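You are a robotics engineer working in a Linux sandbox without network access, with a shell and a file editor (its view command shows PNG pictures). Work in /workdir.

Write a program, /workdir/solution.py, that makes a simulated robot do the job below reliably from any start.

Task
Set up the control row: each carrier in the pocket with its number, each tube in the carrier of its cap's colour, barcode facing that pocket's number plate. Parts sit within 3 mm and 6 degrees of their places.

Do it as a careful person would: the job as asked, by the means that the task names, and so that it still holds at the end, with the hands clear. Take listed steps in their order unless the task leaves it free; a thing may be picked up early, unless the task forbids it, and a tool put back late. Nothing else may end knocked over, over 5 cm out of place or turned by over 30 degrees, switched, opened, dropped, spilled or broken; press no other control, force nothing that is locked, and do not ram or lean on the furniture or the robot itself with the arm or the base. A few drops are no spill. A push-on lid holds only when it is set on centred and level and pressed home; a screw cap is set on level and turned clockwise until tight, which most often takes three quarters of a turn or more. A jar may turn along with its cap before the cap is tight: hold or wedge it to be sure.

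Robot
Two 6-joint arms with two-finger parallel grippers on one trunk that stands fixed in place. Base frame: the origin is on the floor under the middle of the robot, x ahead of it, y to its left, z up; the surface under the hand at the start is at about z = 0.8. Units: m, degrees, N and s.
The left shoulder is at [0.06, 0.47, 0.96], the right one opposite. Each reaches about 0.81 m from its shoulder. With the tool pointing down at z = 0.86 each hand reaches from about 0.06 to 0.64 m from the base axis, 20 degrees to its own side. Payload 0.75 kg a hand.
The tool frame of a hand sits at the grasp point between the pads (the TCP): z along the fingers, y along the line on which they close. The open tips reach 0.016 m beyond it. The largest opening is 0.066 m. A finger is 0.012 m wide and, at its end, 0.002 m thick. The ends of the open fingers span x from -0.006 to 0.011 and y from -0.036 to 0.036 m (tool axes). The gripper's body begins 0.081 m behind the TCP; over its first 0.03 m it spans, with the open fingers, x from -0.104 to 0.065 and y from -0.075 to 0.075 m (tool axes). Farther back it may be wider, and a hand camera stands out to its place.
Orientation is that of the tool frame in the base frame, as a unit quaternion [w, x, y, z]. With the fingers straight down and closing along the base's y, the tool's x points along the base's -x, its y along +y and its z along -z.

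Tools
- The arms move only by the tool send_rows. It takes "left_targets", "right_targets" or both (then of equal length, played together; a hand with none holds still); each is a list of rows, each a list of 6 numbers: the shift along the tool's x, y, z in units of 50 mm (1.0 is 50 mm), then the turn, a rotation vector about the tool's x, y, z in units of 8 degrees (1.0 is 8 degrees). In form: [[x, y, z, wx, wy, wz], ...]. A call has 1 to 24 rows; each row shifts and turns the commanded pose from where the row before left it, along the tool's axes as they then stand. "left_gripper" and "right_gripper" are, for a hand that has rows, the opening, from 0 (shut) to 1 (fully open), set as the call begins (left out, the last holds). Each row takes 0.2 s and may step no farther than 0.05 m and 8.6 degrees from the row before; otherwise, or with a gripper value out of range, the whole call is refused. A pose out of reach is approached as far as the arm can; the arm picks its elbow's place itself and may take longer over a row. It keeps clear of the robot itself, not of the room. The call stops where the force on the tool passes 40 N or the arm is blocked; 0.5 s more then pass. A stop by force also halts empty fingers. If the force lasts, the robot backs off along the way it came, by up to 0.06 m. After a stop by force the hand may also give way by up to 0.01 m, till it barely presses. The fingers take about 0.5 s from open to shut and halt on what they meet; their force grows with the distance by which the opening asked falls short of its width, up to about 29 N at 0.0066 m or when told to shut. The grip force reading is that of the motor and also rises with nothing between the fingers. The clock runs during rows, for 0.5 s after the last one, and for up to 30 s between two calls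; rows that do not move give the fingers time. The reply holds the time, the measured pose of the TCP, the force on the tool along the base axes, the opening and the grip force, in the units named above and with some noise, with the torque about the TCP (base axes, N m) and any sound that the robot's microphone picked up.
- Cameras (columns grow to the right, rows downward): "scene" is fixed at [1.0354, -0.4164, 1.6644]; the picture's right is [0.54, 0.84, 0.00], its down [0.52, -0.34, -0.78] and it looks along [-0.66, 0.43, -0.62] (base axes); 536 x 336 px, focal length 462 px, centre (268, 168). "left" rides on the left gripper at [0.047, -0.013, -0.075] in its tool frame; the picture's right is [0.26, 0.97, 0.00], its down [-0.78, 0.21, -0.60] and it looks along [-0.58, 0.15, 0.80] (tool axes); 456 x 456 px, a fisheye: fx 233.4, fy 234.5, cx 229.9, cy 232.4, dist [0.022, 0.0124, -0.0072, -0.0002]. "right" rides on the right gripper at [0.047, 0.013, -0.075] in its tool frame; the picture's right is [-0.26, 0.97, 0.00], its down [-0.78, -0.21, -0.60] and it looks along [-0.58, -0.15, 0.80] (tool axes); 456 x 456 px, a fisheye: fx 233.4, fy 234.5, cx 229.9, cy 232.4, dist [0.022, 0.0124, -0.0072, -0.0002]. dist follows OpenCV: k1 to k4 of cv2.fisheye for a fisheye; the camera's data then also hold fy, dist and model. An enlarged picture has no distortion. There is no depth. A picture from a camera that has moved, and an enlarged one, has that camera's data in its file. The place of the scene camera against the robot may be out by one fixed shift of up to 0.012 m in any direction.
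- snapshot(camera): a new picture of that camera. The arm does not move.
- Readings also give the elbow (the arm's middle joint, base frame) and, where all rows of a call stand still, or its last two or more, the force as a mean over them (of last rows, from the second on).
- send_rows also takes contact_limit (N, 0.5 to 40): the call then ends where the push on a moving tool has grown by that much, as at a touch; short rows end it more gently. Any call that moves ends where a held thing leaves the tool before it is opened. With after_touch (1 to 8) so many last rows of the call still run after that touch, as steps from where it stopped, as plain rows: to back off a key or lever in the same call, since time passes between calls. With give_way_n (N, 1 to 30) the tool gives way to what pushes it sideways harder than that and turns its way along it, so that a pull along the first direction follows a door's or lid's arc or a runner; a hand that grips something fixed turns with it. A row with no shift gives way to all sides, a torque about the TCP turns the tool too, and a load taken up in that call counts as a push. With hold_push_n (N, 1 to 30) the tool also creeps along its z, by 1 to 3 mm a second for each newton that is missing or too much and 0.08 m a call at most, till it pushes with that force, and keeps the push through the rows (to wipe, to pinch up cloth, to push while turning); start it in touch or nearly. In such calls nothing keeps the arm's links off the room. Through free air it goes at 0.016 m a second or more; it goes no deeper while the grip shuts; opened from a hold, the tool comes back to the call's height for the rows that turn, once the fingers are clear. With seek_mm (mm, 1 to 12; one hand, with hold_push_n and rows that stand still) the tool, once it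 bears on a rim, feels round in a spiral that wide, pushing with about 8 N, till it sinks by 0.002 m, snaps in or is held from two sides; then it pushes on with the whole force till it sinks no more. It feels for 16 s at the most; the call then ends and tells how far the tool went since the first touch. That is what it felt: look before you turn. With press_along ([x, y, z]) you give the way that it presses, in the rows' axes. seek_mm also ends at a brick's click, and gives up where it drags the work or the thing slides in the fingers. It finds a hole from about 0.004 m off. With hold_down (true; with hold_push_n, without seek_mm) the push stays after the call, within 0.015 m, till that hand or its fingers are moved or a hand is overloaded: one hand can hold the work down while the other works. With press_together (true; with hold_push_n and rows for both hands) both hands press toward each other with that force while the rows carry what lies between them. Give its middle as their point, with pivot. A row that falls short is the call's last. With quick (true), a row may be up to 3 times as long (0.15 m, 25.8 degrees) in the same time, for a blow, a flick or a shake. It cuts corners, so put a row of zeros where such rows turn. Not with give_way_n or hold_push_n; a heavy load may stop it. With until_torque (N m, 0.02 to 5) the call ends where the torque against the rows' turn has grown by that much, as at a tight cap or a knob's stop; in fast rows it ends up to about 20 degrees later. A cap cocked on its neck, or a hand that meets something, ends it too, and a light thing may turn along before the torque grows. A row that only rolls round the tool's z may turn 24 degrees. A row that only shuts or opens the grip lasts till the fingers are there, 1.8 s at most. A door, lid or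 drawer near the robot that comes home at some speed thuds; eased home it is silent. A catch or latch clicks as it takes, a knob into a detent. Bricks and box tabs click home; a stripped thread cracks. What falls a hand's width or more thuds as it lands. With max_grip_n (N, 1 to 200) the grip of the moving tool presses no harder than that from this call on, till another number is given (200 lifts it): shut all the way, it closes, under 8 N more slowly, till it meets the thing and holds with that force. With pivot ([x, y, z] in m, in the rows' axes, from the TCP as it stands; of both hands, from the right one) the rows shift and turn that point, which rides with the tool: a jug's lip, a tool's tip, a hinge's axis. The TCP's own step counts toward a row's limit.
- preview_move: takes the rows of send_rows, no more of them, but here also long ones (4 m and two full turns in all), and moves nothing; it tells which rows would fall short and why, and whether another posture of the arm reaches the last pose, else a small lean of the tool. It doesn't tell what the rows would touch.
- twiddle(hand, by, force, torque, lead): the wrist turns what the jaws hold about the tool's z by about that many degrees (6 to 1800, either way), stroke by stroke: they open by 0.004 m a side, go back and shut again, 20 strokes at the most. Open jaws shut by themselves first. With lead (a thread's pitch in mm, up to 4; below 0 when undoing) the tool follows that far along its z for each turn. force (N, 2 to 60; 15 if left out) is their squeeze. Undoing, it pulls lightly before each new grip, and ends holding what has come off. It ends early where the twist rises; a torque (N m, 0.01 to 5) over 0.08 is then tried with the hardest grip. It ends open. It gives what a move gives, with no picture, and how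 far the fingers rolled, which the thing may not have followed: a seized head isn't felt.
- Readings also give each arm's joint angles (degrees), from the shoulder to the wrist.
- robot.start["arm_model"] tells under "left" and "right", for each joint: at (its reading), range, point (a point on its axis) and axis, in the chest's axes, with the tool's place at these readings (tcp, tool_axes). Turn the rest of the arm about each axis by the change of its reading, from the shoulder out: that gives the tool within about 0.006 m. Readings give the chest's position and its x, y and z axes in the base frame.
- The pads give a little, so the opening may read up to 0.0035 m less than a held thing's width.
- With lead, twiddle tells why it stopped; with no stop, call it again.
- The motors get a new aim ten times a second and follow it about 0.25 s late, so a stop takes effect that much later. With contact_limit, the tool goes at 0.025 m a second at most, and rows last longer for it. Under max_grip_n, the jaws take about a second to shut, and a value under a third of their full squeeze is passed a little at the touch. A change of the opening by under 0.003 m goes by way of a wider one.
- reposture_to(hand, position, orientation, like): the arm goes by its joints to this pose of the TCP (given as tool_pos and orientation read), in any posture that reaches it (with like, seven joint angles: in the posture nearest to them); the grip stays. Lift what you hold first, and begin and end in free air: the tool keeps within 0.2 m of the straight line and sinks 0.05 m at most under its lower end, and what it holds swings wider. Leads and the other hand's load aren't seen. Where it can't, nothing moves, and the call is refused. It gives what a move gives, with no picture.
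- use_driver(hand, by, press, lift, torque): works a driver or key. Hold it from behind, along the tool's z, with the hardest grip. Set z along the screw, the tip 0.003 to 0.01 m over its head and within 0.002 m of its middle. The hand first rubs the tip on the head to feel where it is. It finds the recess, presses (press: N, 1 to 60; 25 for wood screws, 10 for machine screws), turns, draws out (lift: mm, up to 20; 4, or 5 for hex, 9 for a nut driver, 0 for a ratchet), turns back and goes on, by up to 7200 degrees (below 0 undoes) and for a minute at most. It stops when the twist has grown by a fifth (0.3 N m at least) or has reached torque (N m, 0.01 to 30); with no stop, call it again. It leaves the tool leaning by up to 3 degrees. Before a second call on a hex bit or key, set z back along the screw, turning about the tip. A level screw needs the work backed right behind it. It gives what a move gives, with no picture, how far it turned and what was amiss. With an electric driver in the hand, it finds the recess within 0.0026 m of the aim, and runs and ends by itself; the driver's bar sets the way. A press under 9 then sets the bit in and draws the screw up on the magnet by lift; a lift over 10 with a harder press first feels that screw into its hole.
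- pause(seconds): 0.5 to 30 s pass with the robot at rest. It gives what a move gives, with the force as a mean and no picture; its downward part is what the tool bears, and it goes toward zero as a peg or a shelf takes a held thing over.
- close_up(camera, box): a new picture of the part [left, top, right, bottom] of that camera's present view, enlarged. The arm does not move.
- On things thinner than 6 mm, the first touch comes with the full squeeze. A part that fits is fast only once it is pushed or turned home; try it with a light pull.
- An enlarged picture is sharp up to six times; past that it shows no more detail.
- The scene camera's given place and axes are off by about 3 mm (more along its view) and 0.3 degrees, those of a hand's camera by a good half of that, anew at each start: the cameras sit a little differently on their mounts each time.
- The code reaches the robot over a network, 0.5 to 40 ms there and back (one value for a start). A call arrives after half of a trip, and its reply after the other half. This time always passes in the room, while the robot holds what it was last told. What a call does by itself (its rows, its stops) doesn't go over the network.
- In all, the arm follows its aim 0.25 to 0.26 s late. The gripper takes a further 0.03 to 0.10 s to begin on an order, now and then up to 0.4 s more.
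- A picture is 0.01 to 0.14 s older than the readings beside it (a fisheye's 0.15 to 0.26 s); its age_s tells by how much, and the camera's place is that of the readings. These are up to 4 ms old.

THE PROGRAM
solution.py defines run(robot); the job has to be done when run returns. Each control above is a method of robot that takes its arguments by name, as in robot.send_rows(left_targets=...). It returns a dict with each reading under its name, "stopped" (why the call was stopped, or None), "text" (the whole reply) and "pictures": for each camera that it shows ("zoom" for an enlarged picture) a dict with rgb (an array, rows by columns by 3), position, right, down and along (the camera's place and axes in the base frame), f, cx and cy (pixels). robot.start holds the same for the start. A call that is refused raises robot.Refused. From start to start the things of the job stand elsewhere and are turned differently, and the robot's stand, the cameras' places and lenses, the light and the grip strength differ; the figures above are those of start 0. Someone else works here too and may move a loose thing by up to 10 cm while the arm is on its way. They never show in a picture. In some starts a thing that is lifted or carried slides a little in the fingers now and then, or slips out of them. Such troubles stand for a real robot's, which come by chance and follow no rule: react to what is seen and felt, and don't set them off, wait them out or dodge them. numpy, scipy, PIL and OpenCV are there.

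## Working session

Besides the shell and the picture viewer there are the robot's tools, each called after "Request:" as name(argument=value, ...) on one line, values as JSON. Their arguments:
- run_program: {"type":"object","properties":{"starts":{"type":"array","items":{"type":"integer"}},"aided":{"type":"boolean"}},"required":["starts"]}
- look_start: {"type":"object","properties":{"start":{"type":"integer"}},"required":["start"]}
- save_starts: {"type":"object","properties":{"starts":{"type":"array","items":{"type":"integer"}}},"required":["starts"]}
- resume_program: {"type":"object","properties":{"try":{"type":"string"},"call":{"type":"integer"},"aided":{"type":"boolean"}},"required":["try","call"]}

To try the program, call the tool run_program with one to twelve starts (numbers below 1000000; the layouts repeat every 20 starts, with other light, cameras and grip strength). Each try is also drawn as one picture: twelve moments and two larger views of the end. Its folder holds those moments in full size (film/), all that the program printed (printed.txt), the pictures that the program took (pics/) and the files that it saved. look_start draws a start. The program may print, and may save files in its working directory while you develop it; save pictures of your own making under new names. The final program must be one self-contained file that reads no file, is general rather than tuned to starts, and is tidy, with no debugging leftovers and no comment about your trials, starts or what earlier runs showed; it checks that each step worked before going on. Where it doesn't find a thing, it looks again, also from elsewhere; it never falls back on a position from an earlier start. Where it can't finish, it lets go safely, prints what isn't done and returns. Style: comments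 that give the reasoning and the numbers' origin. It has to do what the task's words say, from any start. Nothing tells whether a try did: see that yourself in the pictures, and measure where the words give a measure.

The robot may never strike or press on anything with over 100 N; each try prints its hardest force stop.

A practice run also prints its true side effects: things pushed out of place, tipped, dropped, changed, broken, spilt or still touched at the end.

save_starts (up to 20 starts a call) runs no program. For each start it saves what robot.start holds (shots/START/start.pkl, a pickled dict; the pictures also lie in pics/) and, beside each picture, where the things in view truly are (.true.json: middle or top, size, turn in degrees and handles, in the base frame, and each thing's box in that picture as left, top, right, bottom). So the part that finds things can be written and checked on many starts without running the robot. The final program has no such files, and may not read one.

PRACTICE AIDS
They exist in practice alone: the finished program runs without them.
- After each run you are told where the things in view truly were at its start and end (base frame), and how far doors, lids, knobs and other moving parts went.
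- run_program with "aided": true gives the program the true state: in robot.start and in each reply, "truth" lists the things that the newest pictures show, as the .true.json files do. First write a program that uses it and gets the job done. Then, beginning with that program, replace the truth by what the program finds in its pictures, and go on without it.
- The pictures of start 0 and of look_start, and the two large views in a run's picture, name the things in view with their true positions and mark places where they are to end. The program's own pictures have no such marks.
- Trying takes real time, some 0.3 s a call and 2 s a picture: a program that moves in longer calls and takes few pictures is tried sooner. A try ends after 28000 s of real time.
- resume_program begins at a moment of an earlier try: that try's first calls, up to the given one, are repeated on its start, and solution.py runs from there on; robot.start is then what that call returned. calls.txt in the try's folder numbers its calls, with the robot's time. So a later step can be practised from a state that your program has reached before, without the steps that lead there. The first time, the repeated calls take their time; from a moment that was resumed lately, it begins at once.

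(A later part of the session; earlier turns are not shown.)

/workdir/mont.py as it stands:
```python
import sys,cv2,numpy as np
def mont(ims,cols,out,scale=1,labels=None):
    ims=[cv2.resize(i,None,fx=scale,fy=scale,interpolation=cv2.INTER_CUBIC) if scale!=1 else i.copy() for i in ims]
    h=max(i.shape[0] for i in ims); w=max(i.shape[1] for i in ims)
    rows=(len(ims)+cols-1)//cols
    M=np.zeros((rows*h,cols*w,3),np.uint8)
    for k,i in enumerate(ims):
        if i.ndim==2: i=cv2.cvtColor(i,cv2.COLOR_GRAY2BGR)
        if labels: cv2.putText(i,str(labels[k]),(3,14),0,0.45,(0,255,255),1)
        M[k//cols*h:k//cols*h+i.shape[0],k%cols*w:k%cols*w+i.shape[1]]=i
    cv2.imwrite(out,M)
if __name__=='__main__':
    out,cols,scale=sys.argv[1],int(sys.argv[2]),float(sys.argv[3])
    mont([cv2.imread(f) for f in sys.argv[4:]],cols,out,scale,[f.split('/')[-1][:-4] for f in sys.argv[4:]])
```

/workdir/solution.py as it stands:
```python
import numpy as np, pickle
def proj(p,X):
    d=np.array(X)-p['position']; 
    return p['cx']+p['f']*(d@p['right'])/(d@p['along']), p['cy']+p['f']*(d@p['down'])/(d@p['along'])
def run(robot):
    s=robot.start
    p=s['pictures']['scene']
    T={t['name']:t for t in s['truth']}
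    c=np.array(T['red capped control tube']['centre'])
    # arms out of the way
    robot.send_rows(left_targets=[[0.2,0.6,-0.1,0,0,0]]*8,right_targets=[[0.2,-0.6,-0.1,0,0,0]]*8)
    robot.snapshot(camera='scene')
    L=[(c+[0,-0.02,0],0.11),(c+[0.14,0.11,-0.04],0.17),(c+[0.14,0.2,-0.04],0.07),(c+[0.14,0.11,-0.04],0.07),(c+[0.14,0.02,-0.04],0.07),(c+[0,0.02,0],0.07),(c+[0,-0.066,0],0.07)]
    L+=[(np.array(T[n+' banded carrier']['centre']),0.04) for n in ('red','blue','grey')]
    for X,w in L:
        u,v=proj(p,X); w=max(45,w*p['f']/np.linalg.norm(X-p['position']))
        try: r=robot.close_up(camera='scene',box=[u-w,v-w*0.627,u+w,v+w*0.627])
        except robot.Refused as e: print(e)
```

Request:
run_program(starts=[2,9,13,5], aided=true)

```text
start 2: the program ran to its end; ended at 3 s after 12 calls; force stops 0; side effects: none; picture: runs/004_start2/film.png
truly, at the start (base frame, m): red banded carrier middle [0.321, 0.108, 0.823], turned 48.0 degrees; yellow banded carrier middle [0.382, 0.274, 0.823], turned 130.0 degrees; green banded carrier middle [0.38, 0.195, 0.823], turned 97.0 degrees; blue banded carrier middle [0.512, 0.322, 0.823], turned -157.0 degrees; grey banded carrier middle [0.49, 0.259, 0.823], turned -99.0 degrees; red capped control tube middle [0.355, -0.028, 0.845], turned -40.0 degrees; yellow capped control tube middle [0.355, -0.116, 0.845], turned -125.0 degrees; green capped control tube middle [0.355, 0.016, 0.845], turned -80.0 degrees; blue capped control tube middle [0.355, -0.072, 0.845], turned -155.0 degrees
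truly, at the end (base frame, m): red banded carrier middle [0.321, 0.108, 0.823], turned 48.0 degrees; yellow banded carrier middle [0.382, 0.274, 0.823], turned 130.0 degrees; green banded carrier middle [0.38, 0.195, 0.823], turned 97.0 degrees; blue banded carrier middle [0.512, 0.322, 0.823], turned -157.0 degrees; grey banded carrier middle [0.49, 0.259, 0.823], turned -99.0 degrees; red capped control tube middle [0.355, -0.028, 0.845], turned -40.0 degrees; yellow capped control tube middle [0.355, -0.116, 0.845], turned -125.0 degrees; green capped control tube middle [0.355, 0.016, 0.845], turned -80.0 degrees; blue capped control tube middle [0.355, -0.072, 0.845], turned -155.0 degrees

start 9: the program ran to its end; ended at 2 s after 12 calls; force stops 0; side effects: none; picture: runs/004_start9/film.png
truly, at the start (base frame, m): red banded carrier middle [0.475, 0.12, 0.823], turned 24.0 degrees; yellow banded carrier middle [0.545, 0.213, 0.823], turned -16.0 degrees; green banded carrier middle [0.454, 0.022, 0.823], turned -119.0 degrees; blue banded carrier middle [0.431, 0.185, 0.823], turned 105.0 degrees; grey banded carrier middle [0.383, 0.109, 0.823], turned 145.0 degrees; red capped control tube middle [0.405, -0.078, 0.845], turned -40.0 degrees; yellow capped control tube middle [0.405, -0.166, 0.845], turned -125.0 degrees; green capped control tube middle [0.405, -0.034, 0.845], turned -80.0 degrees; blue capped control tube middle [0.405, -0.122, 0.845], turned -155.0 degrees; far left drawer middle [0.478, -0.006, 0.626], slid to 0.0 (shut 0.0, open 0.36)
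truly, at the end (base frame, m): red banded carrier middle [0.475, 0.12, 0.823], turned 24.0 degrees; yellow banded carrier middle [0.545, 0.213, 0.823], turned -16.0 degrees; green banded carrier middle [0.454, 0.022, 0.823], turned -119.0 degrees; blue banded carrier middle [0.431, 0.185, 0.823], turned 105.0 degrees; grey banded carrier middle [0.383, 0.109, 0.823], turned 145.0 degrees; red capped control tube middle [0.405, -0.078, 0.845], turned -40.0 degrees; yellow capped control tube middle [0.405, -0.166, 0.845], turned -125.0 degrees; green capped control tube middle [0.405, -0.034, 0.845], turned -80.0 degrees; blue capped control tube middle [0.405, -0.122, 0.845], turned -155.0 degrees
truly, parts that move: far left drawer slides from 0 (shut) to 360 (open) mm: 0 at the start, 0 to 0 on the way, 0 at the end

start 13: the program ran to its end; ended at 2 s after 12 calls; force stops 0; side effects: none; picture: runs/004_start13/film.png
truly, at the start (base frame, m): red banded carrier middle [0.427, 0.223, 0.823], turned -9.0 degrees; yellow banded carrier middle [0.292, 0.037, 0.823], turned -139.0 degrees; green banded carrier middle [0.369, 0.089, 0.823], turned 78.0 degrees; blue banded carrier middle [0.31, 0.257, 0.823], turned 44.0 degrees; grey banded carrier middle [0.315, 0.174, 0.823], turned -104.0 degrees; red capped control tube middle [0.305, -0.078, 0.845], turned -40.0 degrees; yellow capped control tube middle [0.305, -0.166, 0.845], turned -125.0 degrees; green capped control tube middle [0.305, -0.034, 0.845], turned -80.0 degrees; blue capped control tube middle [0.305, -0.122, 0.845], turned -155.0 degrees; far left drawer middle [0.378, -0.006, 0.626], slid to 0.0 (shut 0.0, open 0.36)
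truly, at the end (base frame, m): red banded carrier middle [0.427, 0.223, 0.823], turned -9.0 degrees; yellow banded carrier middle [0.292, 0.037, 0.823], turned -139.0 degrees; green banded carrier middle [0.369, 0.089, 0.823], turned 78.0 degrees; blue banded carrier middle [0.31, 0.257, 0.823], turned 44.0 degrees; grey banded carrier middle [0.315, 0.174, 0.823], turned -104.0 degrees; red capped control tube middle [0.305, -0.078, 0.845], turned -40.0 degrees; yellow capped control tube middle [0.305, -0.166, 0.845], turned -125.0 degrees; green capped control tube middle [0.305, -0.034, 0.845], turned -80.0 degrees; blue capped control tube middle [0.305, -0.122, 0.845], turned -155.0 degrees; flat-top tube carrier middle [0.559, -0.546, 0.913], turned -65.0 degrees; sample tube middle [0.61, -0.539, 0.946], turned -30.0 degrees; funnel-mouth tube carrier middle [0.61, -0.539, 0.913], turned -80.0 degrees
truly, parts that move: far left drawer slides from 0 (shut) to 360 (open) mm: 0 at the start, 0 to 0 on the way, 0 at the end

start 5: the program ran to its end; ended at 3 s after 12 calls; force stops 0; side effects: none; picture: runs/004_start5/film.png
truly, at the start (base frame, m): red banded carrier middle [0.347, 0.131, 0.823], turned 63.0 degrees; yellow banded carrier middle [0.364, 0.264, 0.823], turned -145.0 degrees; green banded carrier middle [0.368, -0.15, 0.823], turned -36.0 degrees; blue banded carrier middle [0.28, 0.103, 0.823], turned -112.0 degrees; grey banded carrier middle [0.349, 0.057, 0.823], turned -126.0 degrees; red capped control tube middle [0.305, -0.078, 0.845], turned -40.0 degrees; yellow capped control tube middle [0.305, -0.166, 0.845], turned -125.0 degrees; green capped control tube middle [0.305, -0.034, 0.845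], turned -80.0 degrees; blue capped control tube middle [0.305, -0.122, 0.845], turned -155.0 degrees; flat-top tube carrier middle [0.559, -0.546, 0.913], turned -65.0 degrees; far left drawer middle [0.378, -0.006, 0.626], slid to 0.0 (shut 0.0, open 0.36)
truly, at the end (base frame, m): red banded carrier middle [0.347, 0.131, 0.823], turned 63.0 degrees; yellow banded carrier middle [0.364, 0.264, 0.823], turned -145.0 degrees; green banded carrier middle [0.368, -0.15, 0.823], turned -36.0 degrees; blue banded carrier middle [0.28, 0.103, 0.823], turned -112.0 degrees; grey banded carrier middle [0.349, 0.057, 0.823], turned -126.0 degrees; red capped control tube middle [0.305, -0.078, 0.845], turned -40.0 degrees; yellow capped control tube middle [0.305, -0.166, 0.845], turned -125.0 degrees; green capped control tube middle [0.305, -0.034, 0.845], turned -80.0 degrees; blue capped control tube middle [0.305, -0.122, 0.845], turned -155.0 degrees; flat-top tube carrier middle [0.559, -0.546, 0.913], turned -65.0 degrees; sample tube middle [0.61, -0.539, 0.946], turned -30.0 degrees; funnel-mouth tube carrier middle [0.61, -0.539, 0.913], turned -80.0 degrees
truly, parts that move: far left drawer slides from 0 (shut) to 360 (open) mm: 0 at the start, 0 to 0 on the way, 0 at the end
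```

```bash
cd /workdir; ls runs/004_start2/pics | tr '\n' ' '; python3 mont.py v/a.png 3 1.1 runs/004_start2/pics/00[2-9]*.png runs/004_start2/pics/01*.png;  python3 mont.py v/b.png 3 1.1 runs/004_start5/pics/00[2-9]*.png runs/004_start5/pics/01*.png
```

```text
000_left.json 000_left.png 000_right.json 000_right.png 000_scene.json 000_scene.png 002_scene.json 002_scene.png 003_zoom.json 003_zoom.png 004_zoom.json 004_zoom.png 005_zoom.json 005_zoom.png 006_zoom.json 006_zoom.png 007_zoom.json 007_zoom.png 008_zoom.json 008_zoom.png 009_zoom.json 009_zoom.png 010_zoom.json 010_zoom.png 011_zoom.json 011_zoom.png 012_zoom.json 012_zoom.png 
```

View /workdir/v/a.png

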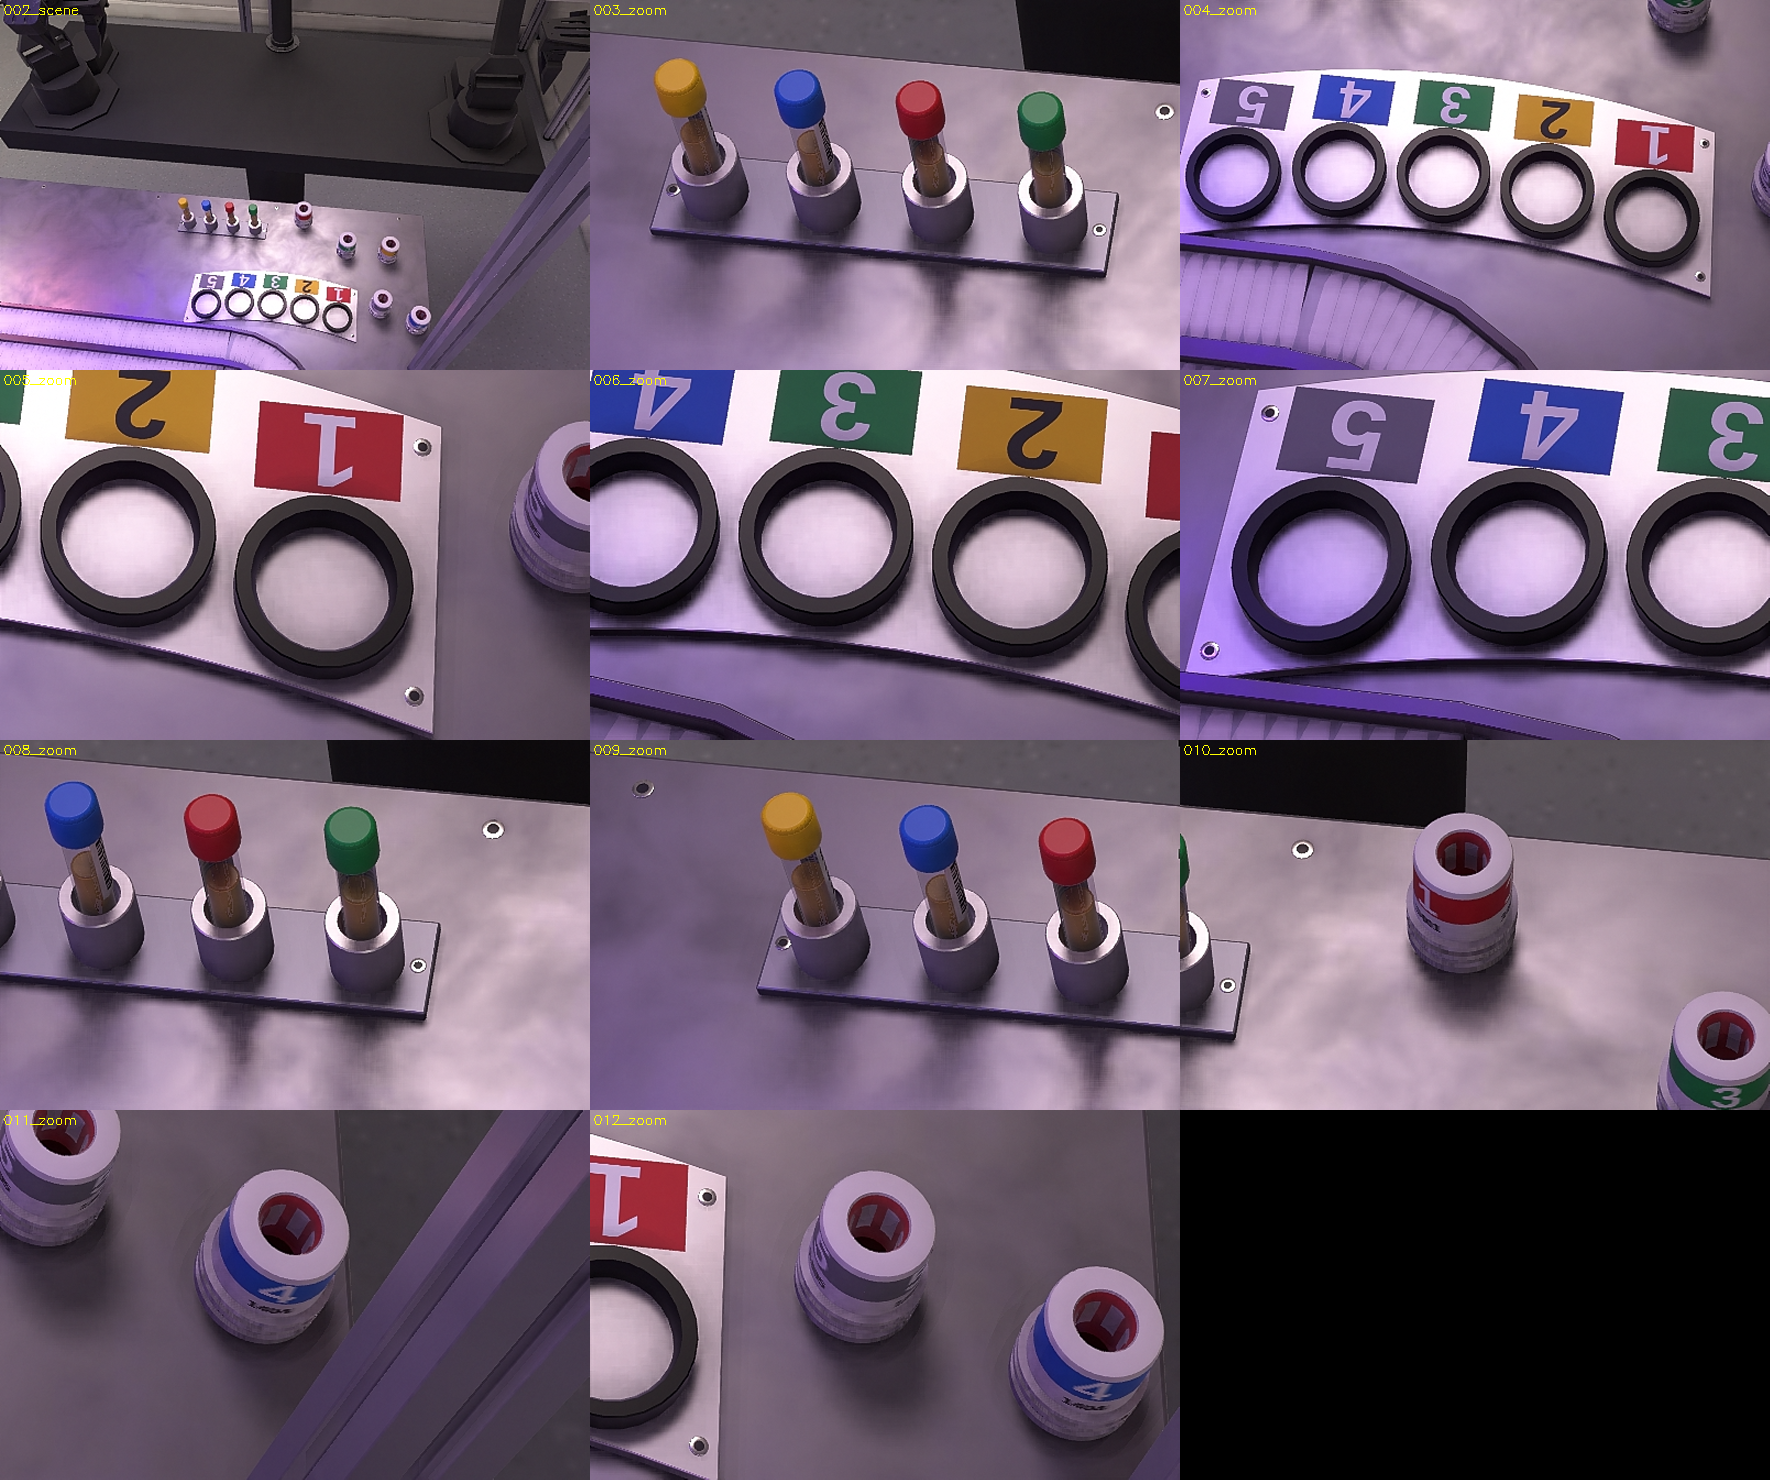

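View /workdir/v/b.png

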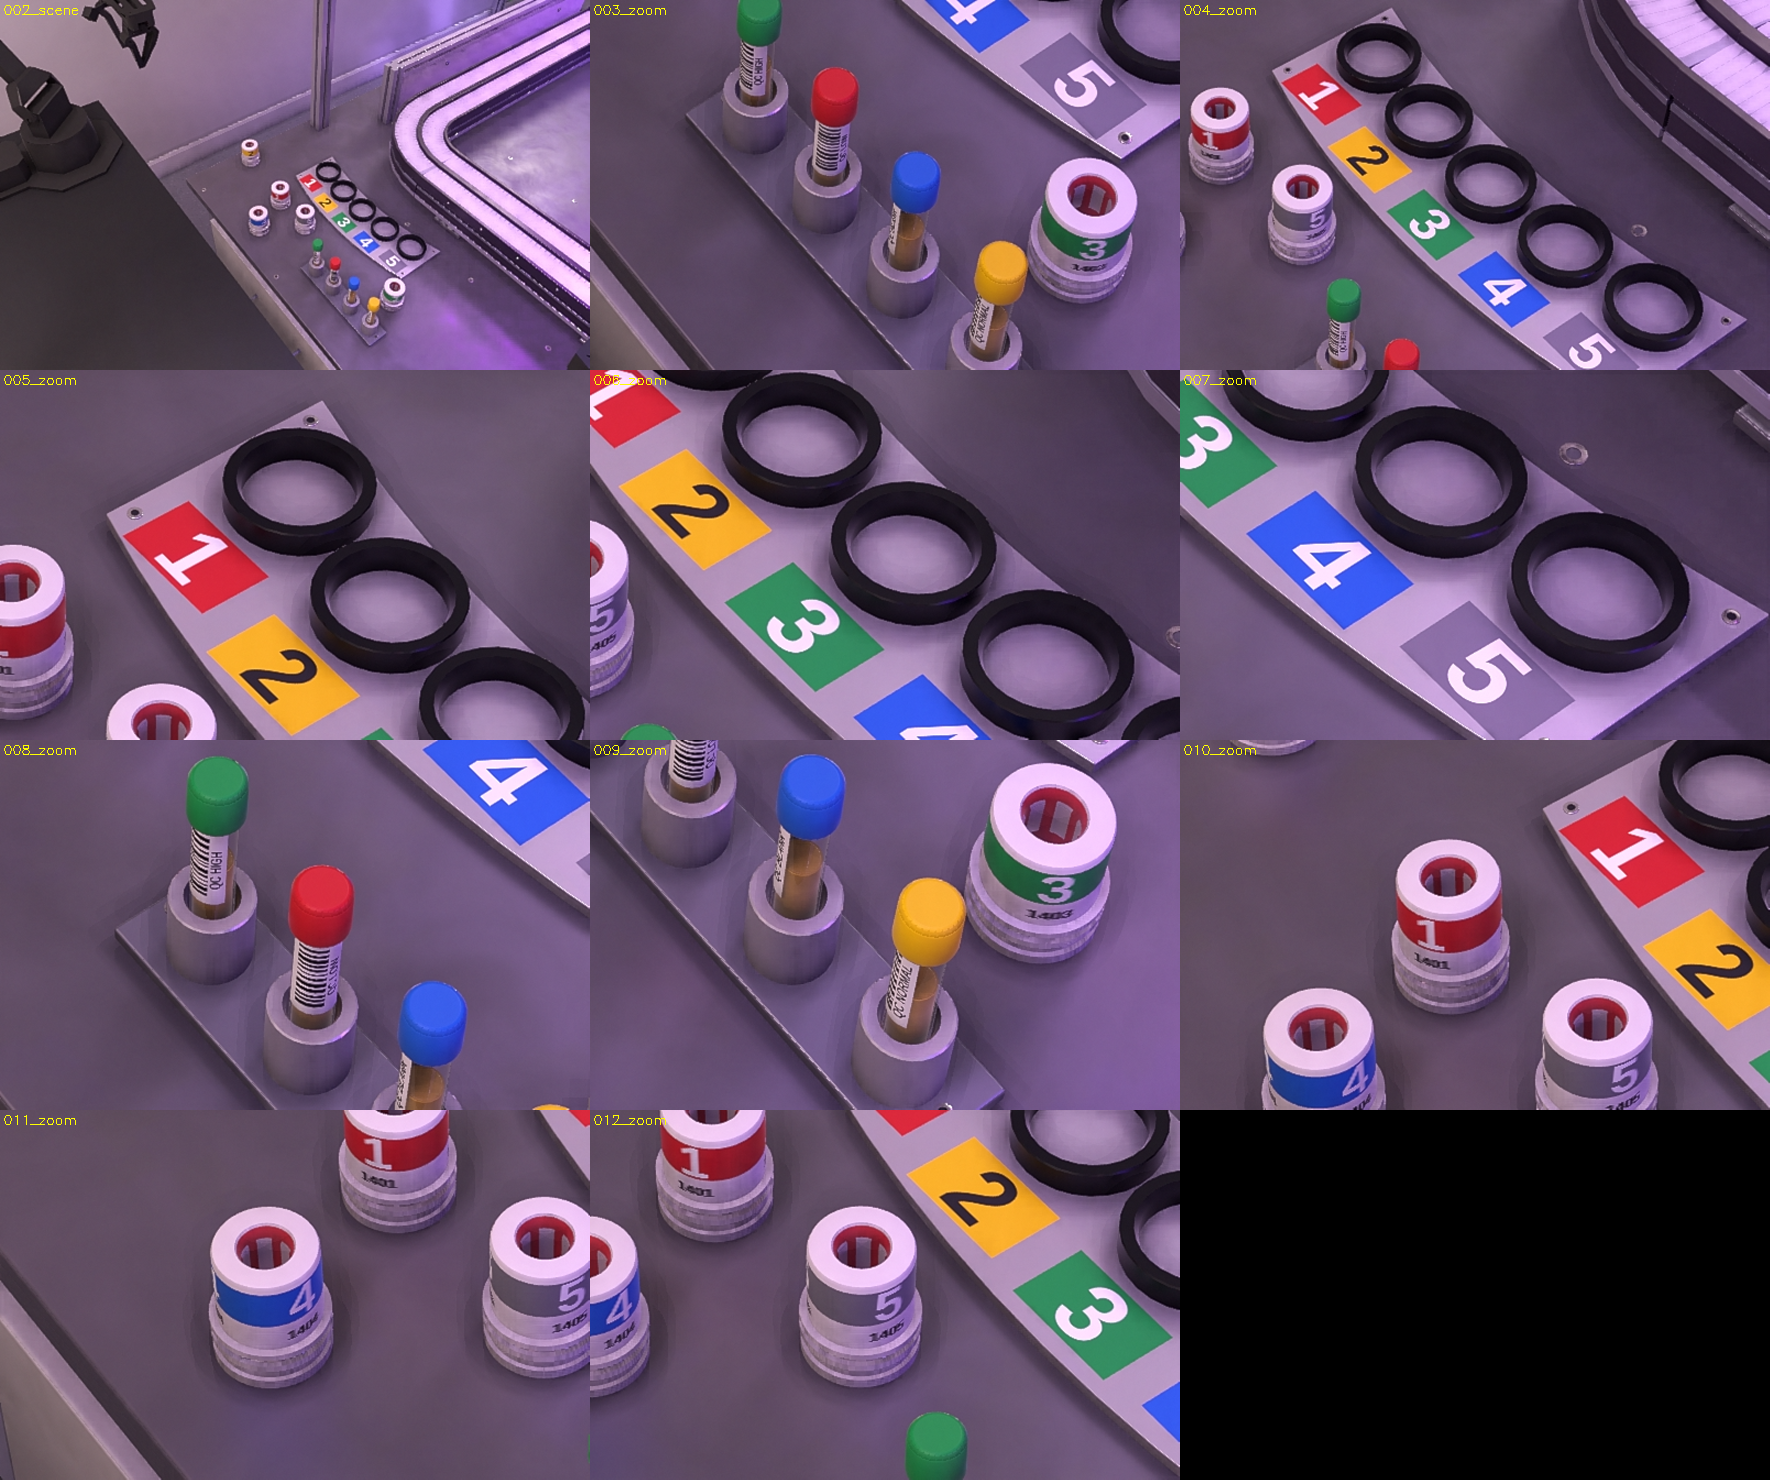

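```bash
cd /workdir; cat > dv.py <<'E'
import json,cv2,numpy as np,glob,pickle
from mont import mont
def load(path):
    path=path.replace('.png','')
    p=json.load(open(path+'.json'))
    for k in ('position','right','down','along','dist'):
        if k in p: p[k]=np.array(p[k],float)
    p['rgb']=cv2.imread(path+'.png')[...,::-1].copy()
    return p
def truth(i):
    T={}
    for c in ['scene','left','right']:
        for t in json.load(open(f'/workdir/shots/{i%20}/pics/000_{c}.true.json'))['things']: T[t['name']]=t
    return T
def proj(p,X):
    d=np.asarray(X,float)-p['position']
    x,y,z=d@p['right'],d@p['down'],d@p['along']
    if p.get('model')=='fisheye':
        r=np.hypot(x,y)+1e-12; t=np.arctan2(r,z); k=p['dist']; t2=t*t
        s=t*(1+t2*(k[0]+t2*(k[1]+t2*(k[2]+t2*k[3]))))/r
        return np.stack([p['cx']+p['f']*x*s,p['cy']+p['fy']*y*s],-1)
    return np.stack([p['cx']+p['f']*x/z,p['cy']+p['f']*y/z],-1)
def ortho(p,x0,x1,y0,y1,z,res):
    xs=np.arange(x0,x1,res); ys=np.arange(y0,y1,res)
    X=np.stack(list(np.meshgrid(xs,ys,indexing='ij'))+[np.full((len(xs),len(ys)),z)],-1)
    uv=proj(p,X).astype(np.float32)
    return cv2.remap(p['rgb'][...,::-1].copy(),uv[...,0],uv[...,1],cv2.INTER_CUBIC)
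E
cat > /tmp/a.py <<'E'
import sys; sys.path.insert(0,'/workdir')
from dv import *
c=np.array([0.355,-0.028])
res=0.00025
im=None
for n in ('004','003'):
    p=load(f'runs/004_start2/pics/{n}_zoom')
    o=ortho(p,c[0]-0.04,c[0]+0.22,c[1]-0.13,c[1]+0.29,0.803,res)
    im=o if im is None else np.where(im.sum(2,keepdims=True)>0,im,o)
for k in range(0,im.shape[0],80):
    cv2.line(im,(0,k),(im.shape[1],k),(0,255,255),1); cv2.putText(im,str(int(-40+k/4)),(2,k-2),0,.4,(0,255,0))
for k in range(40,im.shape[1],80):
    cv2.line(im,(k,0),(k,im.shape[0]),(0,255,255),1); cv2.putText(im,str(int(-130+k/4)),(k+2,12),0,.4,(0,255,0))
cv2.imwrite('v/a.png',im)
E
python3 /tmp/a.py
```

```text
(no output)
```

View /workdir/v/a.png

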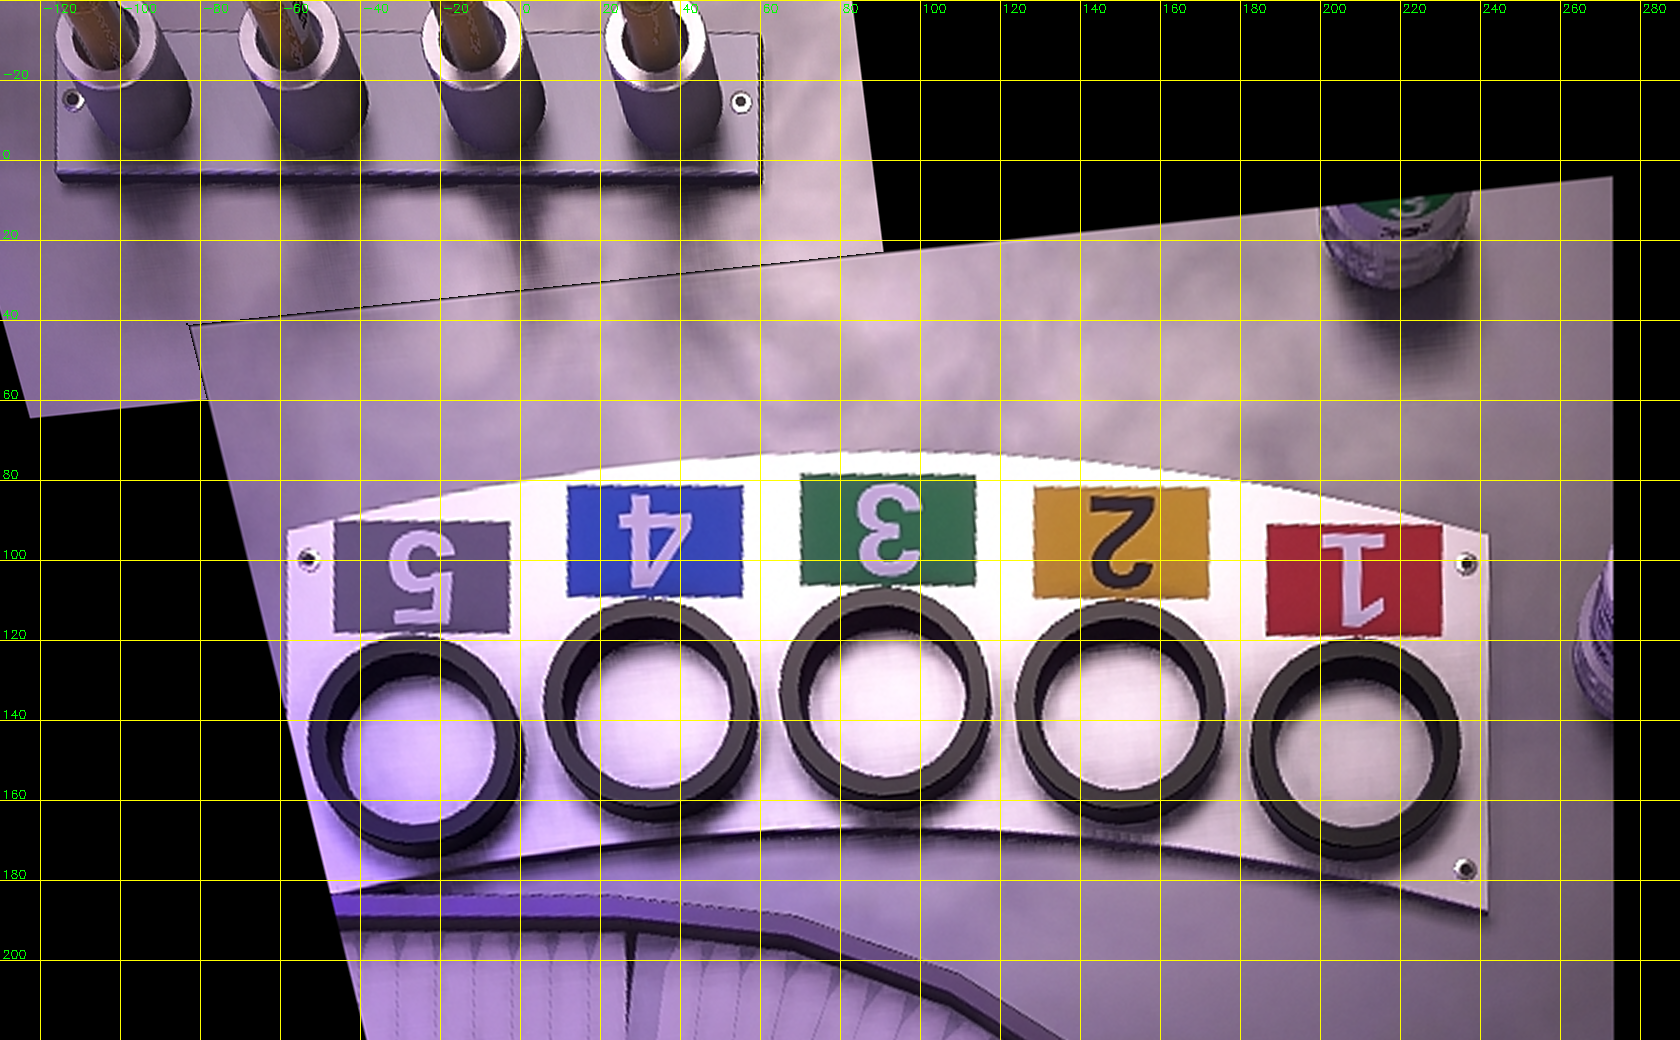

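```bash
cd /workdir; cat > survey.py <<'E'
from dv import *
from scipy.optimize import least_squares
from scipy.spatial.transform import Rotation as Rot
from scipy.ndimage import map_coordinates
G=dict(px0=164,px1=155,px2=152,px3=155,px4=164,py0=215,py1=156.5,py2=98,py3=39.5,py4=-19,ldx=-46,lw=44,lh=28,zp=3,zt=14,Ro=26,Rit=22,Rib=20,
 Rtop=16,Rhole=8.7,Rbase=19,Rso=12,Rsi=8.3,zs=30,Rcap=8.5,zb0=26,zb1=42,Rband=16.2)
def circ(c,r,z,a0,a1,n):
    a=np.radians(np.linspace(a0,a1,n))
    return np.stack([c[0]+r*np.cos(a),c[1]+r*np.sin(a),np.full(n,z)],-1),np.stack([-np.sin(a),np.cos(a),0*a],-1)
def line(a,b,n):
    t=np.linspace(.1,.9,n)[:,None]; a=np.array(a,float);b=np.array(b,float)
    return a+(b-a)*t,np.tile((b-a)/np.linalg.norm(b-a),(n,1))
def model(g,T,cam):
    o=np.array(T['red capped control tube']['centre'][:2])*1000; E=[]
    az=lambda c: np.degrees(np.arctan2(cam[1]*1000-c[1],cam[0]*1000-c[0]))
    for k in range(5):
        c=o+[g[f'px{k}'],g[f'py{k}']]; a=az(c)
        l=c+[g['ldx'],0]; C=[[l[0]+sx*g['lh']/2,l[1]+sy*g['lw']/2,g['zp']] for sx,sy in((1,1),(-1,1),(-1,-1),(1,-1),(1,1))]
        for i in range(3): E.append(line(C[i],C[i+1],8))
        E+=[circ(c,g['Ro'],g['zt'],a+110,a+250,14),circ(c,g['Ro'],g['zp'],a-60,a+60,10),circ(c,g['Rib'],g['zp'],a+120,a+240,10),circ(c,g['Rit'],g['zt'],a-40,a+40,6)]
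    for n,t in T.items():
        c=np.array(t['centre'][:2])*1000; a=az(c)
        if 'banded' in n:
            E+=[circ(c,g['Rtop'],45.5,a+110,a+250,12),circ(c,g['Rhole'],46,a,a+340,14),circ(c,g['Rbase'],0.5,a-50,a+50,8),circ(c,g['Rband'],g['zb0'],a-60,a+60,8),circ(c,g['Rband'],g['zb1'],a-60,a+60,8)]
            for s in(-90,90):
                u=c+g['Rband']*np.array([np.cos(np.radians(a+s)),np.sin(np.radians(a+s))]); E.append(line([*u,28],[*u,42],3))
        if 'control' in n:
            for s in(-90,90):
                E+=[circ(c,g['Rso'],g['zs'],a+s-40,a+s+40,5),circ(c,g['Rsi'],g['zs'],a+s*.5-30,a+s*.5+30,4)]
                u=c+g['Rcap']*np.array([np.cos(np.radians(a+s)),np.sin(np.radians(a+s))]); E.append(line([*u,72],[*u,82],4))
    return np.vstack([e[0] for e in E])/1000+[0,0,.8],np.vstack([e[1] for e in E])
def cam(p,x):
    q=dict(p); R=Rot.from_rotvec(x[3:]/1000).as_matrix(); q['position']=p['position']+x[:3]/1000
    for k in('right','down','along'): q[k]=R@p[k]
    return q
starts=[2,9,13,5]; P={s:[load(f) for f in sorted(glob.glob(f'runs/004_start{s}/pics/*zoom.png'))] for s in starts}; TT={s:truth(s) for s in starts}
keys=list(G); x=np.r_[[G[k] for k in keys],np.zeros(6*len(starts))]
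# coarse camera shift from the label colours
for i,s in enumerate(starts):
    p=P[s][1]; X,T=model(G,TT[s],p['position']); im=cv2.GaussianBlur(p['rgb'].astype(np.float32),(0,0),1.5)
    mag=np.sqrt((cv2.Sobel(im,-1,1,0)**2+cv2.Sobel(im,-1,0,1)**2).sum(2)); best=[]
    for dx in np.arange(-22,22.):
        for dy in np.arange(-22,22.):
            uv=proj(p,X-[dx/1000,dy/1000,0]); best.append((map_coordinates(mag,uv.T[::-1],order=1).sum(),dx,dy))
    x[len(keys)+6*i:len(keys)+6*i+2]=max(best)[1:]; print(max(best))
for it,rad in enumerate([2.5,2,1.5,1.2,1,.8,.6,.6]):
    g=dict(zip(keys,x)); M=[]
    for i,s in enumerate(starts):
        X,T=model(g,TT[s],P[s][0]['position'])
        for j,p0 in enumerate(P[s]):
            p=cam(p0,x[len(keys)+6*i:][:6]); uv=proj(p,X); t=proj(p,X+T*1e-4)-uv; t/=np.linalg.norm(t,axis=1)[:,None]; n=t[:,::-1]*[1,-1]
            sc=p['f']/np.linalg.norm(X[0]-p['position'])/1000; d=np.arange(-rad*sc-1,rad*sc+1,.25)
            ok=np.where((uv>10).all(1)&(uv<[526,326]).all(1))[0]
            im=cv2.GaussianBlur(p['rgb'].astype(np.float32),(0,0),.8)
            S=(uv[ok,None]+n[ok,None]*d[:,None]).astype(np.float32)
            if not len(ok): continue
            v=np.stack([map_coordinates(im[...,c],[S[...,1],S[...,0]],order=3) for c in range(3)],-1); gr=np.linalg.norm(np.gradient(v,axis=1),axis=2)*4
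            b=gr.argmax(1); good=(b>0)&(b<len(d)-1)&(gr.max(1)>8)
            M.append((i,s,j,ok[good],S[np.arange(len(ok)),b][good],n[ok][good],sc))
    def res(x):
        g=dict(zip(keys,x)); XX={s:model(g,TT[s],P[s][0]['position'])[0] for s in starts}
        r=[((proj(cam(P[s][j],x[len(keys)+6*i:][:6]),XX[s][ok])-m)*n).sum(1)/sc for i,s,j,ok,m,n,sc in M]
        return np.concatenate(r+[x[len(keys):]*np.tile([.02,.02,.02,.04,.04,.04],len(starts))])
    r=least_squares(res,x,loss='cauchy',f_scale=rad/4,max_nfev=8); x=r.x
    print(np.median(abs(r.fun)),len(r.fun))
print({k:round(float(v),2) for k,v in zip(keys,x)}); print(x[len(keys):].reshape(-1,6).round(1))
g=dict(zip(keys,x)); ims=[]
for i,s,j in((0,2,2),(3,5,2),(3,5,6),(2,13,7)):
    p=cam(P[s][j],x[len(keys)+6*i:][:6]); im=cv2.resize(p['rgb'][...,::-1],None,fx=1.6,fy=1.6)
    for u in proj(p,model(g,TT[s],p['position'])[0]): cv2.circle(im,tuple((((u+.5)*1.6-.5)*16).astype(int)),16,(0,255,0),-1,cv2.LINE_AA,4)
    ims.append(im)
mont(ims,2,'v/a.png')
E
time python3 survey.py
```

```text
(np.float32(118353.39), np.float64(14.0), np.float64(6.0))
(np.float32(85345.28), np.float64(-1.0), np.float64(-12.0))
(np.float32(102348.875), np.float64(2.0), np.float64(5.0))
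(np.float32(102187.93), np.float64(6.0), np.float64(-6.0))
0.18151467625294956 5979
0.11451480254253318 5977
0.10692813443152058 5820
0.20706752115452376 5132
0.16596115325141025 4788
0.7155112519409781 4320
78.76213903174724 4043
78.76213903174724 4043
{'px0': 162.17, 'px1': 153.07, 'px2': 150.01, 'px3': 153.01, 'px4': 162.06, 'py0': 213.99, 'py1': 155.97, 'py2': 97.95, 'py3': 39.94, 'py4': -18.05, 'ldx': -816188.37, 'lw': 602946.32, 'lh': 32032.2, 'zp': 5.59, 'zt': 14.58, 'Ro': 25.94, 'Rit': 20.73, 'Rib': 19.56, 'Rtop': 16.33, 'Rhole': 8.68, 'Rbase': 15.79, 'Rso': 12.42, 'Rsi': 7.93, 'zs': 31.12, 'Rcap': 8.21, 'zb0': 28.42, 'zb1': 43.17, 'Rband': 16.29}
[[ 8.9  4.3  0.8  2.6 -3.7  2.1]
 [-1.5 -7.8 -2.9 -1.1 -0.3  0.3]
 [ 3.4 -0.3 -5.5 -1.4  7.7  6.8]
 [ 9.1 -3.4  0.8  0.3  4.8 -2.1]]
real	1m22.488s
user	1m24.795s
sys	0m0.394s
```

View /workdir/v/a.png

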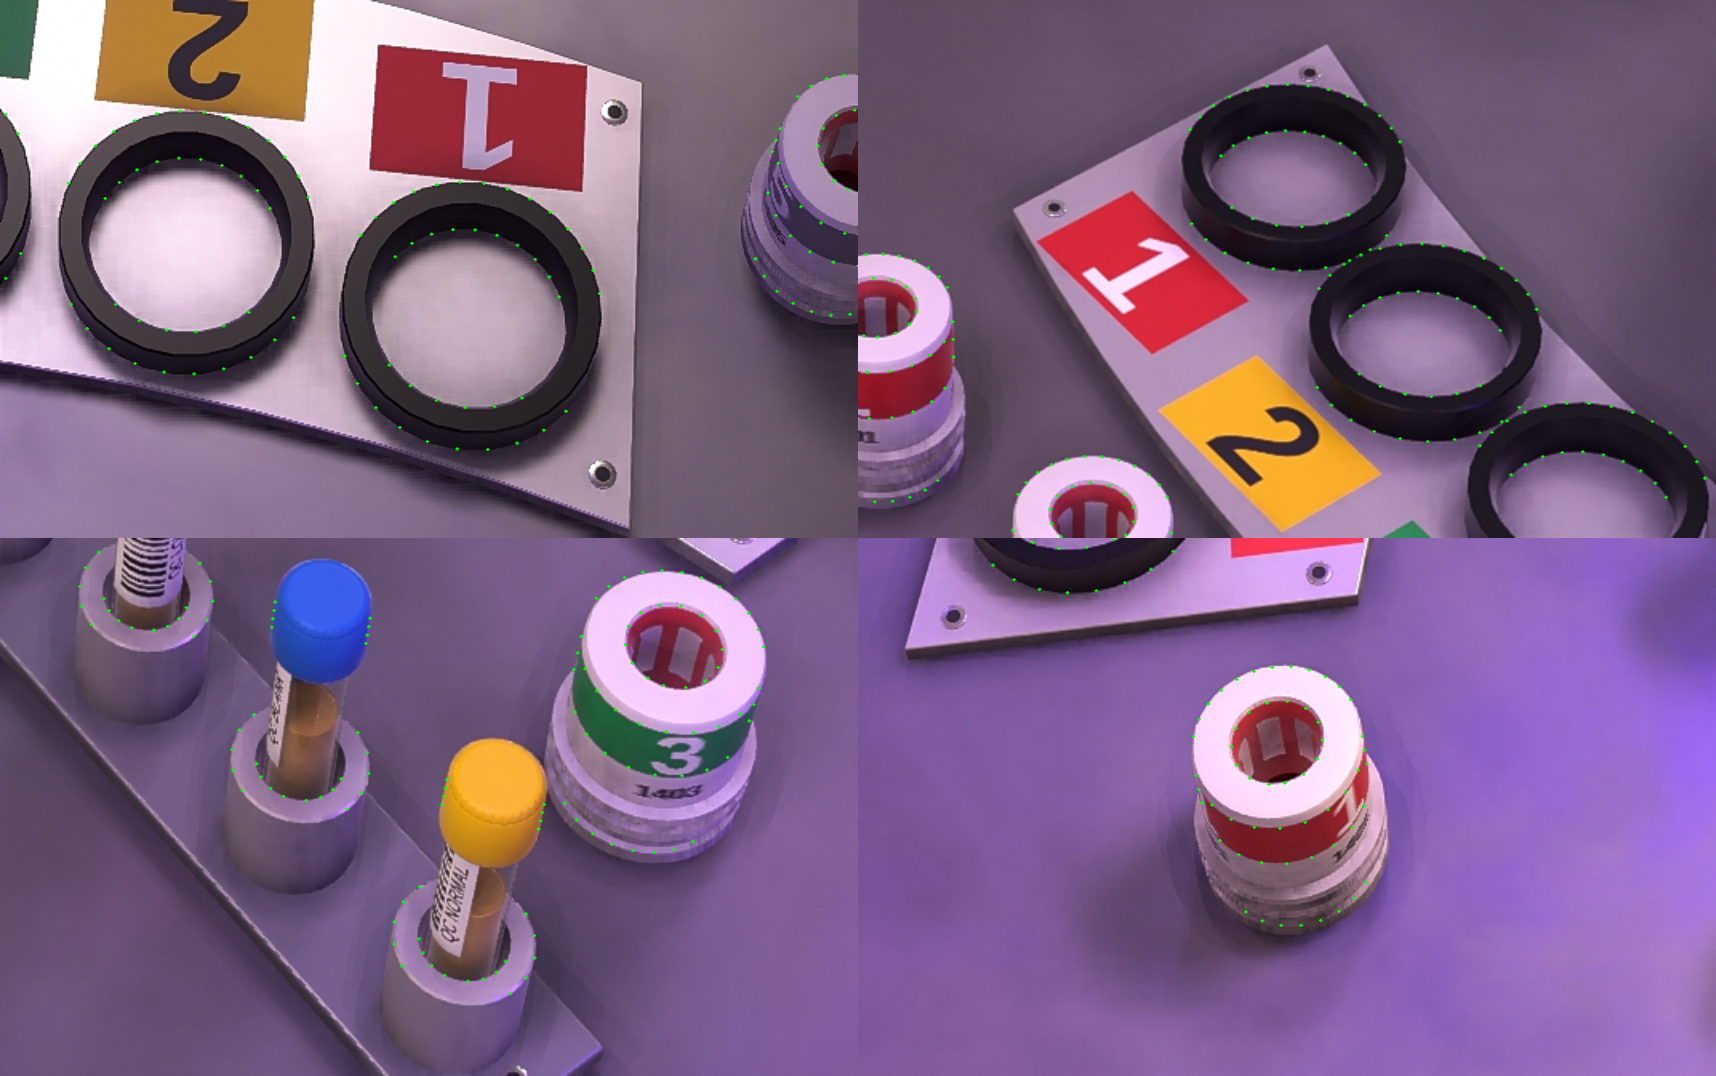

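```bash
cd /workdir; sed -i 's/return np.concatenate(r+\[x/return np.concatenate(r+[(x[:len(keys)]-np.array([G[k] for k in keys]))*.02,x/; s/px0=164,px1=155,px2=152,px3=155,px4=164,py0=215,py1=156.5,py2=98,py3=39.5,py4=-19/px0=162,px1=153,px2=150,px3=153,px4=162,py0=214,py1=156,py2=98,py3=40,py4=-18/; s/zp=3,zt=14/zp=4,zt=14/; s/Rbase=19/Rbase=18.5/; s/zs=30/zs=31/; s/zb0=26,zb1=42/zb0=28,zb1=43/; s/\[2.5,2,1.5,1.2,1,.8,.6,.6\]/[2.5,1.6,1.2,1,.8]/' survey.py; python3 survey.py
```

```text
(np.float32(115285.46), np.float64(12.0), np.float64(6.0))
(np.float32(81979.05), np.float64(-2.0), np.float64(-11.0))
(np.float32(99913.84), np.float64(1.0), np.float64(4.0))
(np.float32(101461.5), np.float64(5.0), np.float64(-6.0))
0.22233871396392554 6055
0.10712626383511337 6017
0.09452582958448012 6083
0.10896157537984294 6072
0.09262086750224664 6067
{'px0': 162.22, 'px1': 153.08, 'px2': 150.03, 'px3': 153.02, 'px4': 162.04, 'py0': 214.0, 'py1': 155.99, 'py2': 97.99, 'py3': 40.0, 'py4': -17.98, 'ldx': -44.46, 'lw': 43.86, 'lh': 26.91, 'zp': 5.67, 'zt': 14.45, 'Ro': 25.97, 'Rit': 20.67, 'Rib': 19.49, 'Rtop': 16.29, 'Rhole': 8.72, 'Rbase': 15.82, 'Rso': 12.34, 'Rsi': 7.93, 'zs': 31.03, 'Rcap': 8.2, 'zb0': 28.36, 'zb1': 43.08, 'Rband': 16.27}
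[[ 9.2  4.6  0.4  2.3 -3.3  2.2]
 [-2.  -7.4 -2.7 -1.6 -0.9  0.3]
 [ 3.6 -0.4 -5.6 -1.2  7.8  6.7]
 [ 9.1 -3.5  0.7  0.4  4.8 -1.9]]
```

```bash
cd /workdir; cat > lib0.py <<'E'
import numpy as np, pickle
from scipy.spatial.transform import Rotation as Rot
np.set_printoptions(precision=2,suppress=True,linewidth=160)
def pose_of(r,h):
    T=np.eye(4); q=r[h+'_orientation']; T[:3,:3]=Rot.from_quat([*q[1:],q[0]]).as_matrix(); T[:3,3]=r[h+'_tool_pos']; return T
def tool(p,yaw=0,tilt=0):
    T=np.eye(4); T[:3,:3]=(Rot.from_euler('z',yaw,degrees=True)*Rot.from_euler('y',180-tilt,degrees=True)).as_matrix(); T[:3,3]=p; return T
def rows(A,B,step=0.04,turn=7.5,n=None):
    w=Rot.from_matrix(A[:3,:3].T@B[:3,:3]).as_rotvec(); d=B[:3,3]-A[:3,3]
    n=n or max(1,int(np.ceil(max(np.linalg.norm(d)/step,np.degrees(np.linalg.norm(w))/turn))))
    return [[*((A[:3,:3]@Rot.from_rotvec(w*k/n).as_matrix()).T@d/n/0.05),*(np.degrees(w)/n/8)] for k in range(n)]
def diff(A,B):
    return np.r_[(B[:3,3]-A[:3,3])*1000,np.degrees(Rot.from_matrix(B[:3,:3]@A[:3,:3].T).as_rotvec())]
class Arm:
    def __init__(s,robot,h):
        s.robot=robot; s.h=h; s.r=robot.start; s.cmd=pose_of(s.r,h)
    @property
    def pose(s): return pose_of(s.r,s.h)
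    def go(s,B,grip=None,step=0.04,still=0,**kw):
        R=[[float(v) for v in r] for r in rows(s.cmd,B,step)]+[[0]*6]*still
        for k in range(0,len(R),24):
            a={s.h+'_targets':R[k:k+24]}
            if grip is not None: a[s.h+'_gripper']=grip
            s.r=s.robot.send_rows(**a,**kw)
        s.cmd=B.copy(); return s.r
    def say(s,tag=''):
        print(tag,s.h,'err',diff(s.cmd,s.pose),'F',s.r[s.h+'_force'],'w',s.r[s.h+'_grip_width'],s.r['stopped'] or '')
def proj(p,X):
    d=np.array(X)-p['position']; 
    return p['cx']+p['f']*(d@p['right'])/(d@p['along']), p['cy']+p['f']*(d@p['down'])/(d@p['along'])
def scene_zoom(robot,X,w):
    p=robot.start['pictures']['scene']; u,v=proj(p,X); w=max(45,w*p['f']/np.linalg.norm(X-p['position']))
    try: return robot.close_up(camera='scene',box=[u-w,v-w*0.627,u+w,v+w*0.627])
    except robot.Refused as e: print(e)
E
cat lib0.py > solution.py; cat >> solution.py <<'E'
def run(robot):
    R=Arm(robot,'right'); L=Arm(robot,'left')
    L.go(tool([0.3,0.35,1.05])); L.say()
    T=tool([0.42,-0.15,0.97],20,10); R.go(T); R.say('go')
    R.go(T,still=3); R.say('still')
    for ax in (0,1,2):
        for sg in (1,-1):
            for k in range(6):
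                T=T.copy(); T[ax,3]+=0.0015*sg; R.go(T); R.say(f'ax{ax} {sg} {R.pose[:3,3]*1000}')
    p=robot.start['pictures']['scene']
    c=np.array([0.42,-0.15,1.0]); d=c+[0,0,.08]-p['position']; d/=np.linalg.norm(d)
    az=np.degrees(np.arctan2(d[1],d[0])); el=np.degrees(np.arcsin(-d[2]))
    base=tool(c,az-180,el)
    for roll,g in ((0,1),(0,0.5),(0,0),(90,0),(90,1)):
        T=base.copy(); T[:3,:3]=base[:3,:3]@Rot.from_euler('z',-roll,degrees=True).as_matrix()
        R.go(T,grip=g,still=3); R.say(f'{roll}'); print(R.pose.tolist())
        scene_zoom(robot,c-T[:3,2]*0.08,0.19); scene_zoom(robot,c-T[:3,2]*0.025,0.08); robot.snapshot(camera='right')
    print(R.r['text'])
E
```

```text
(no output)
```

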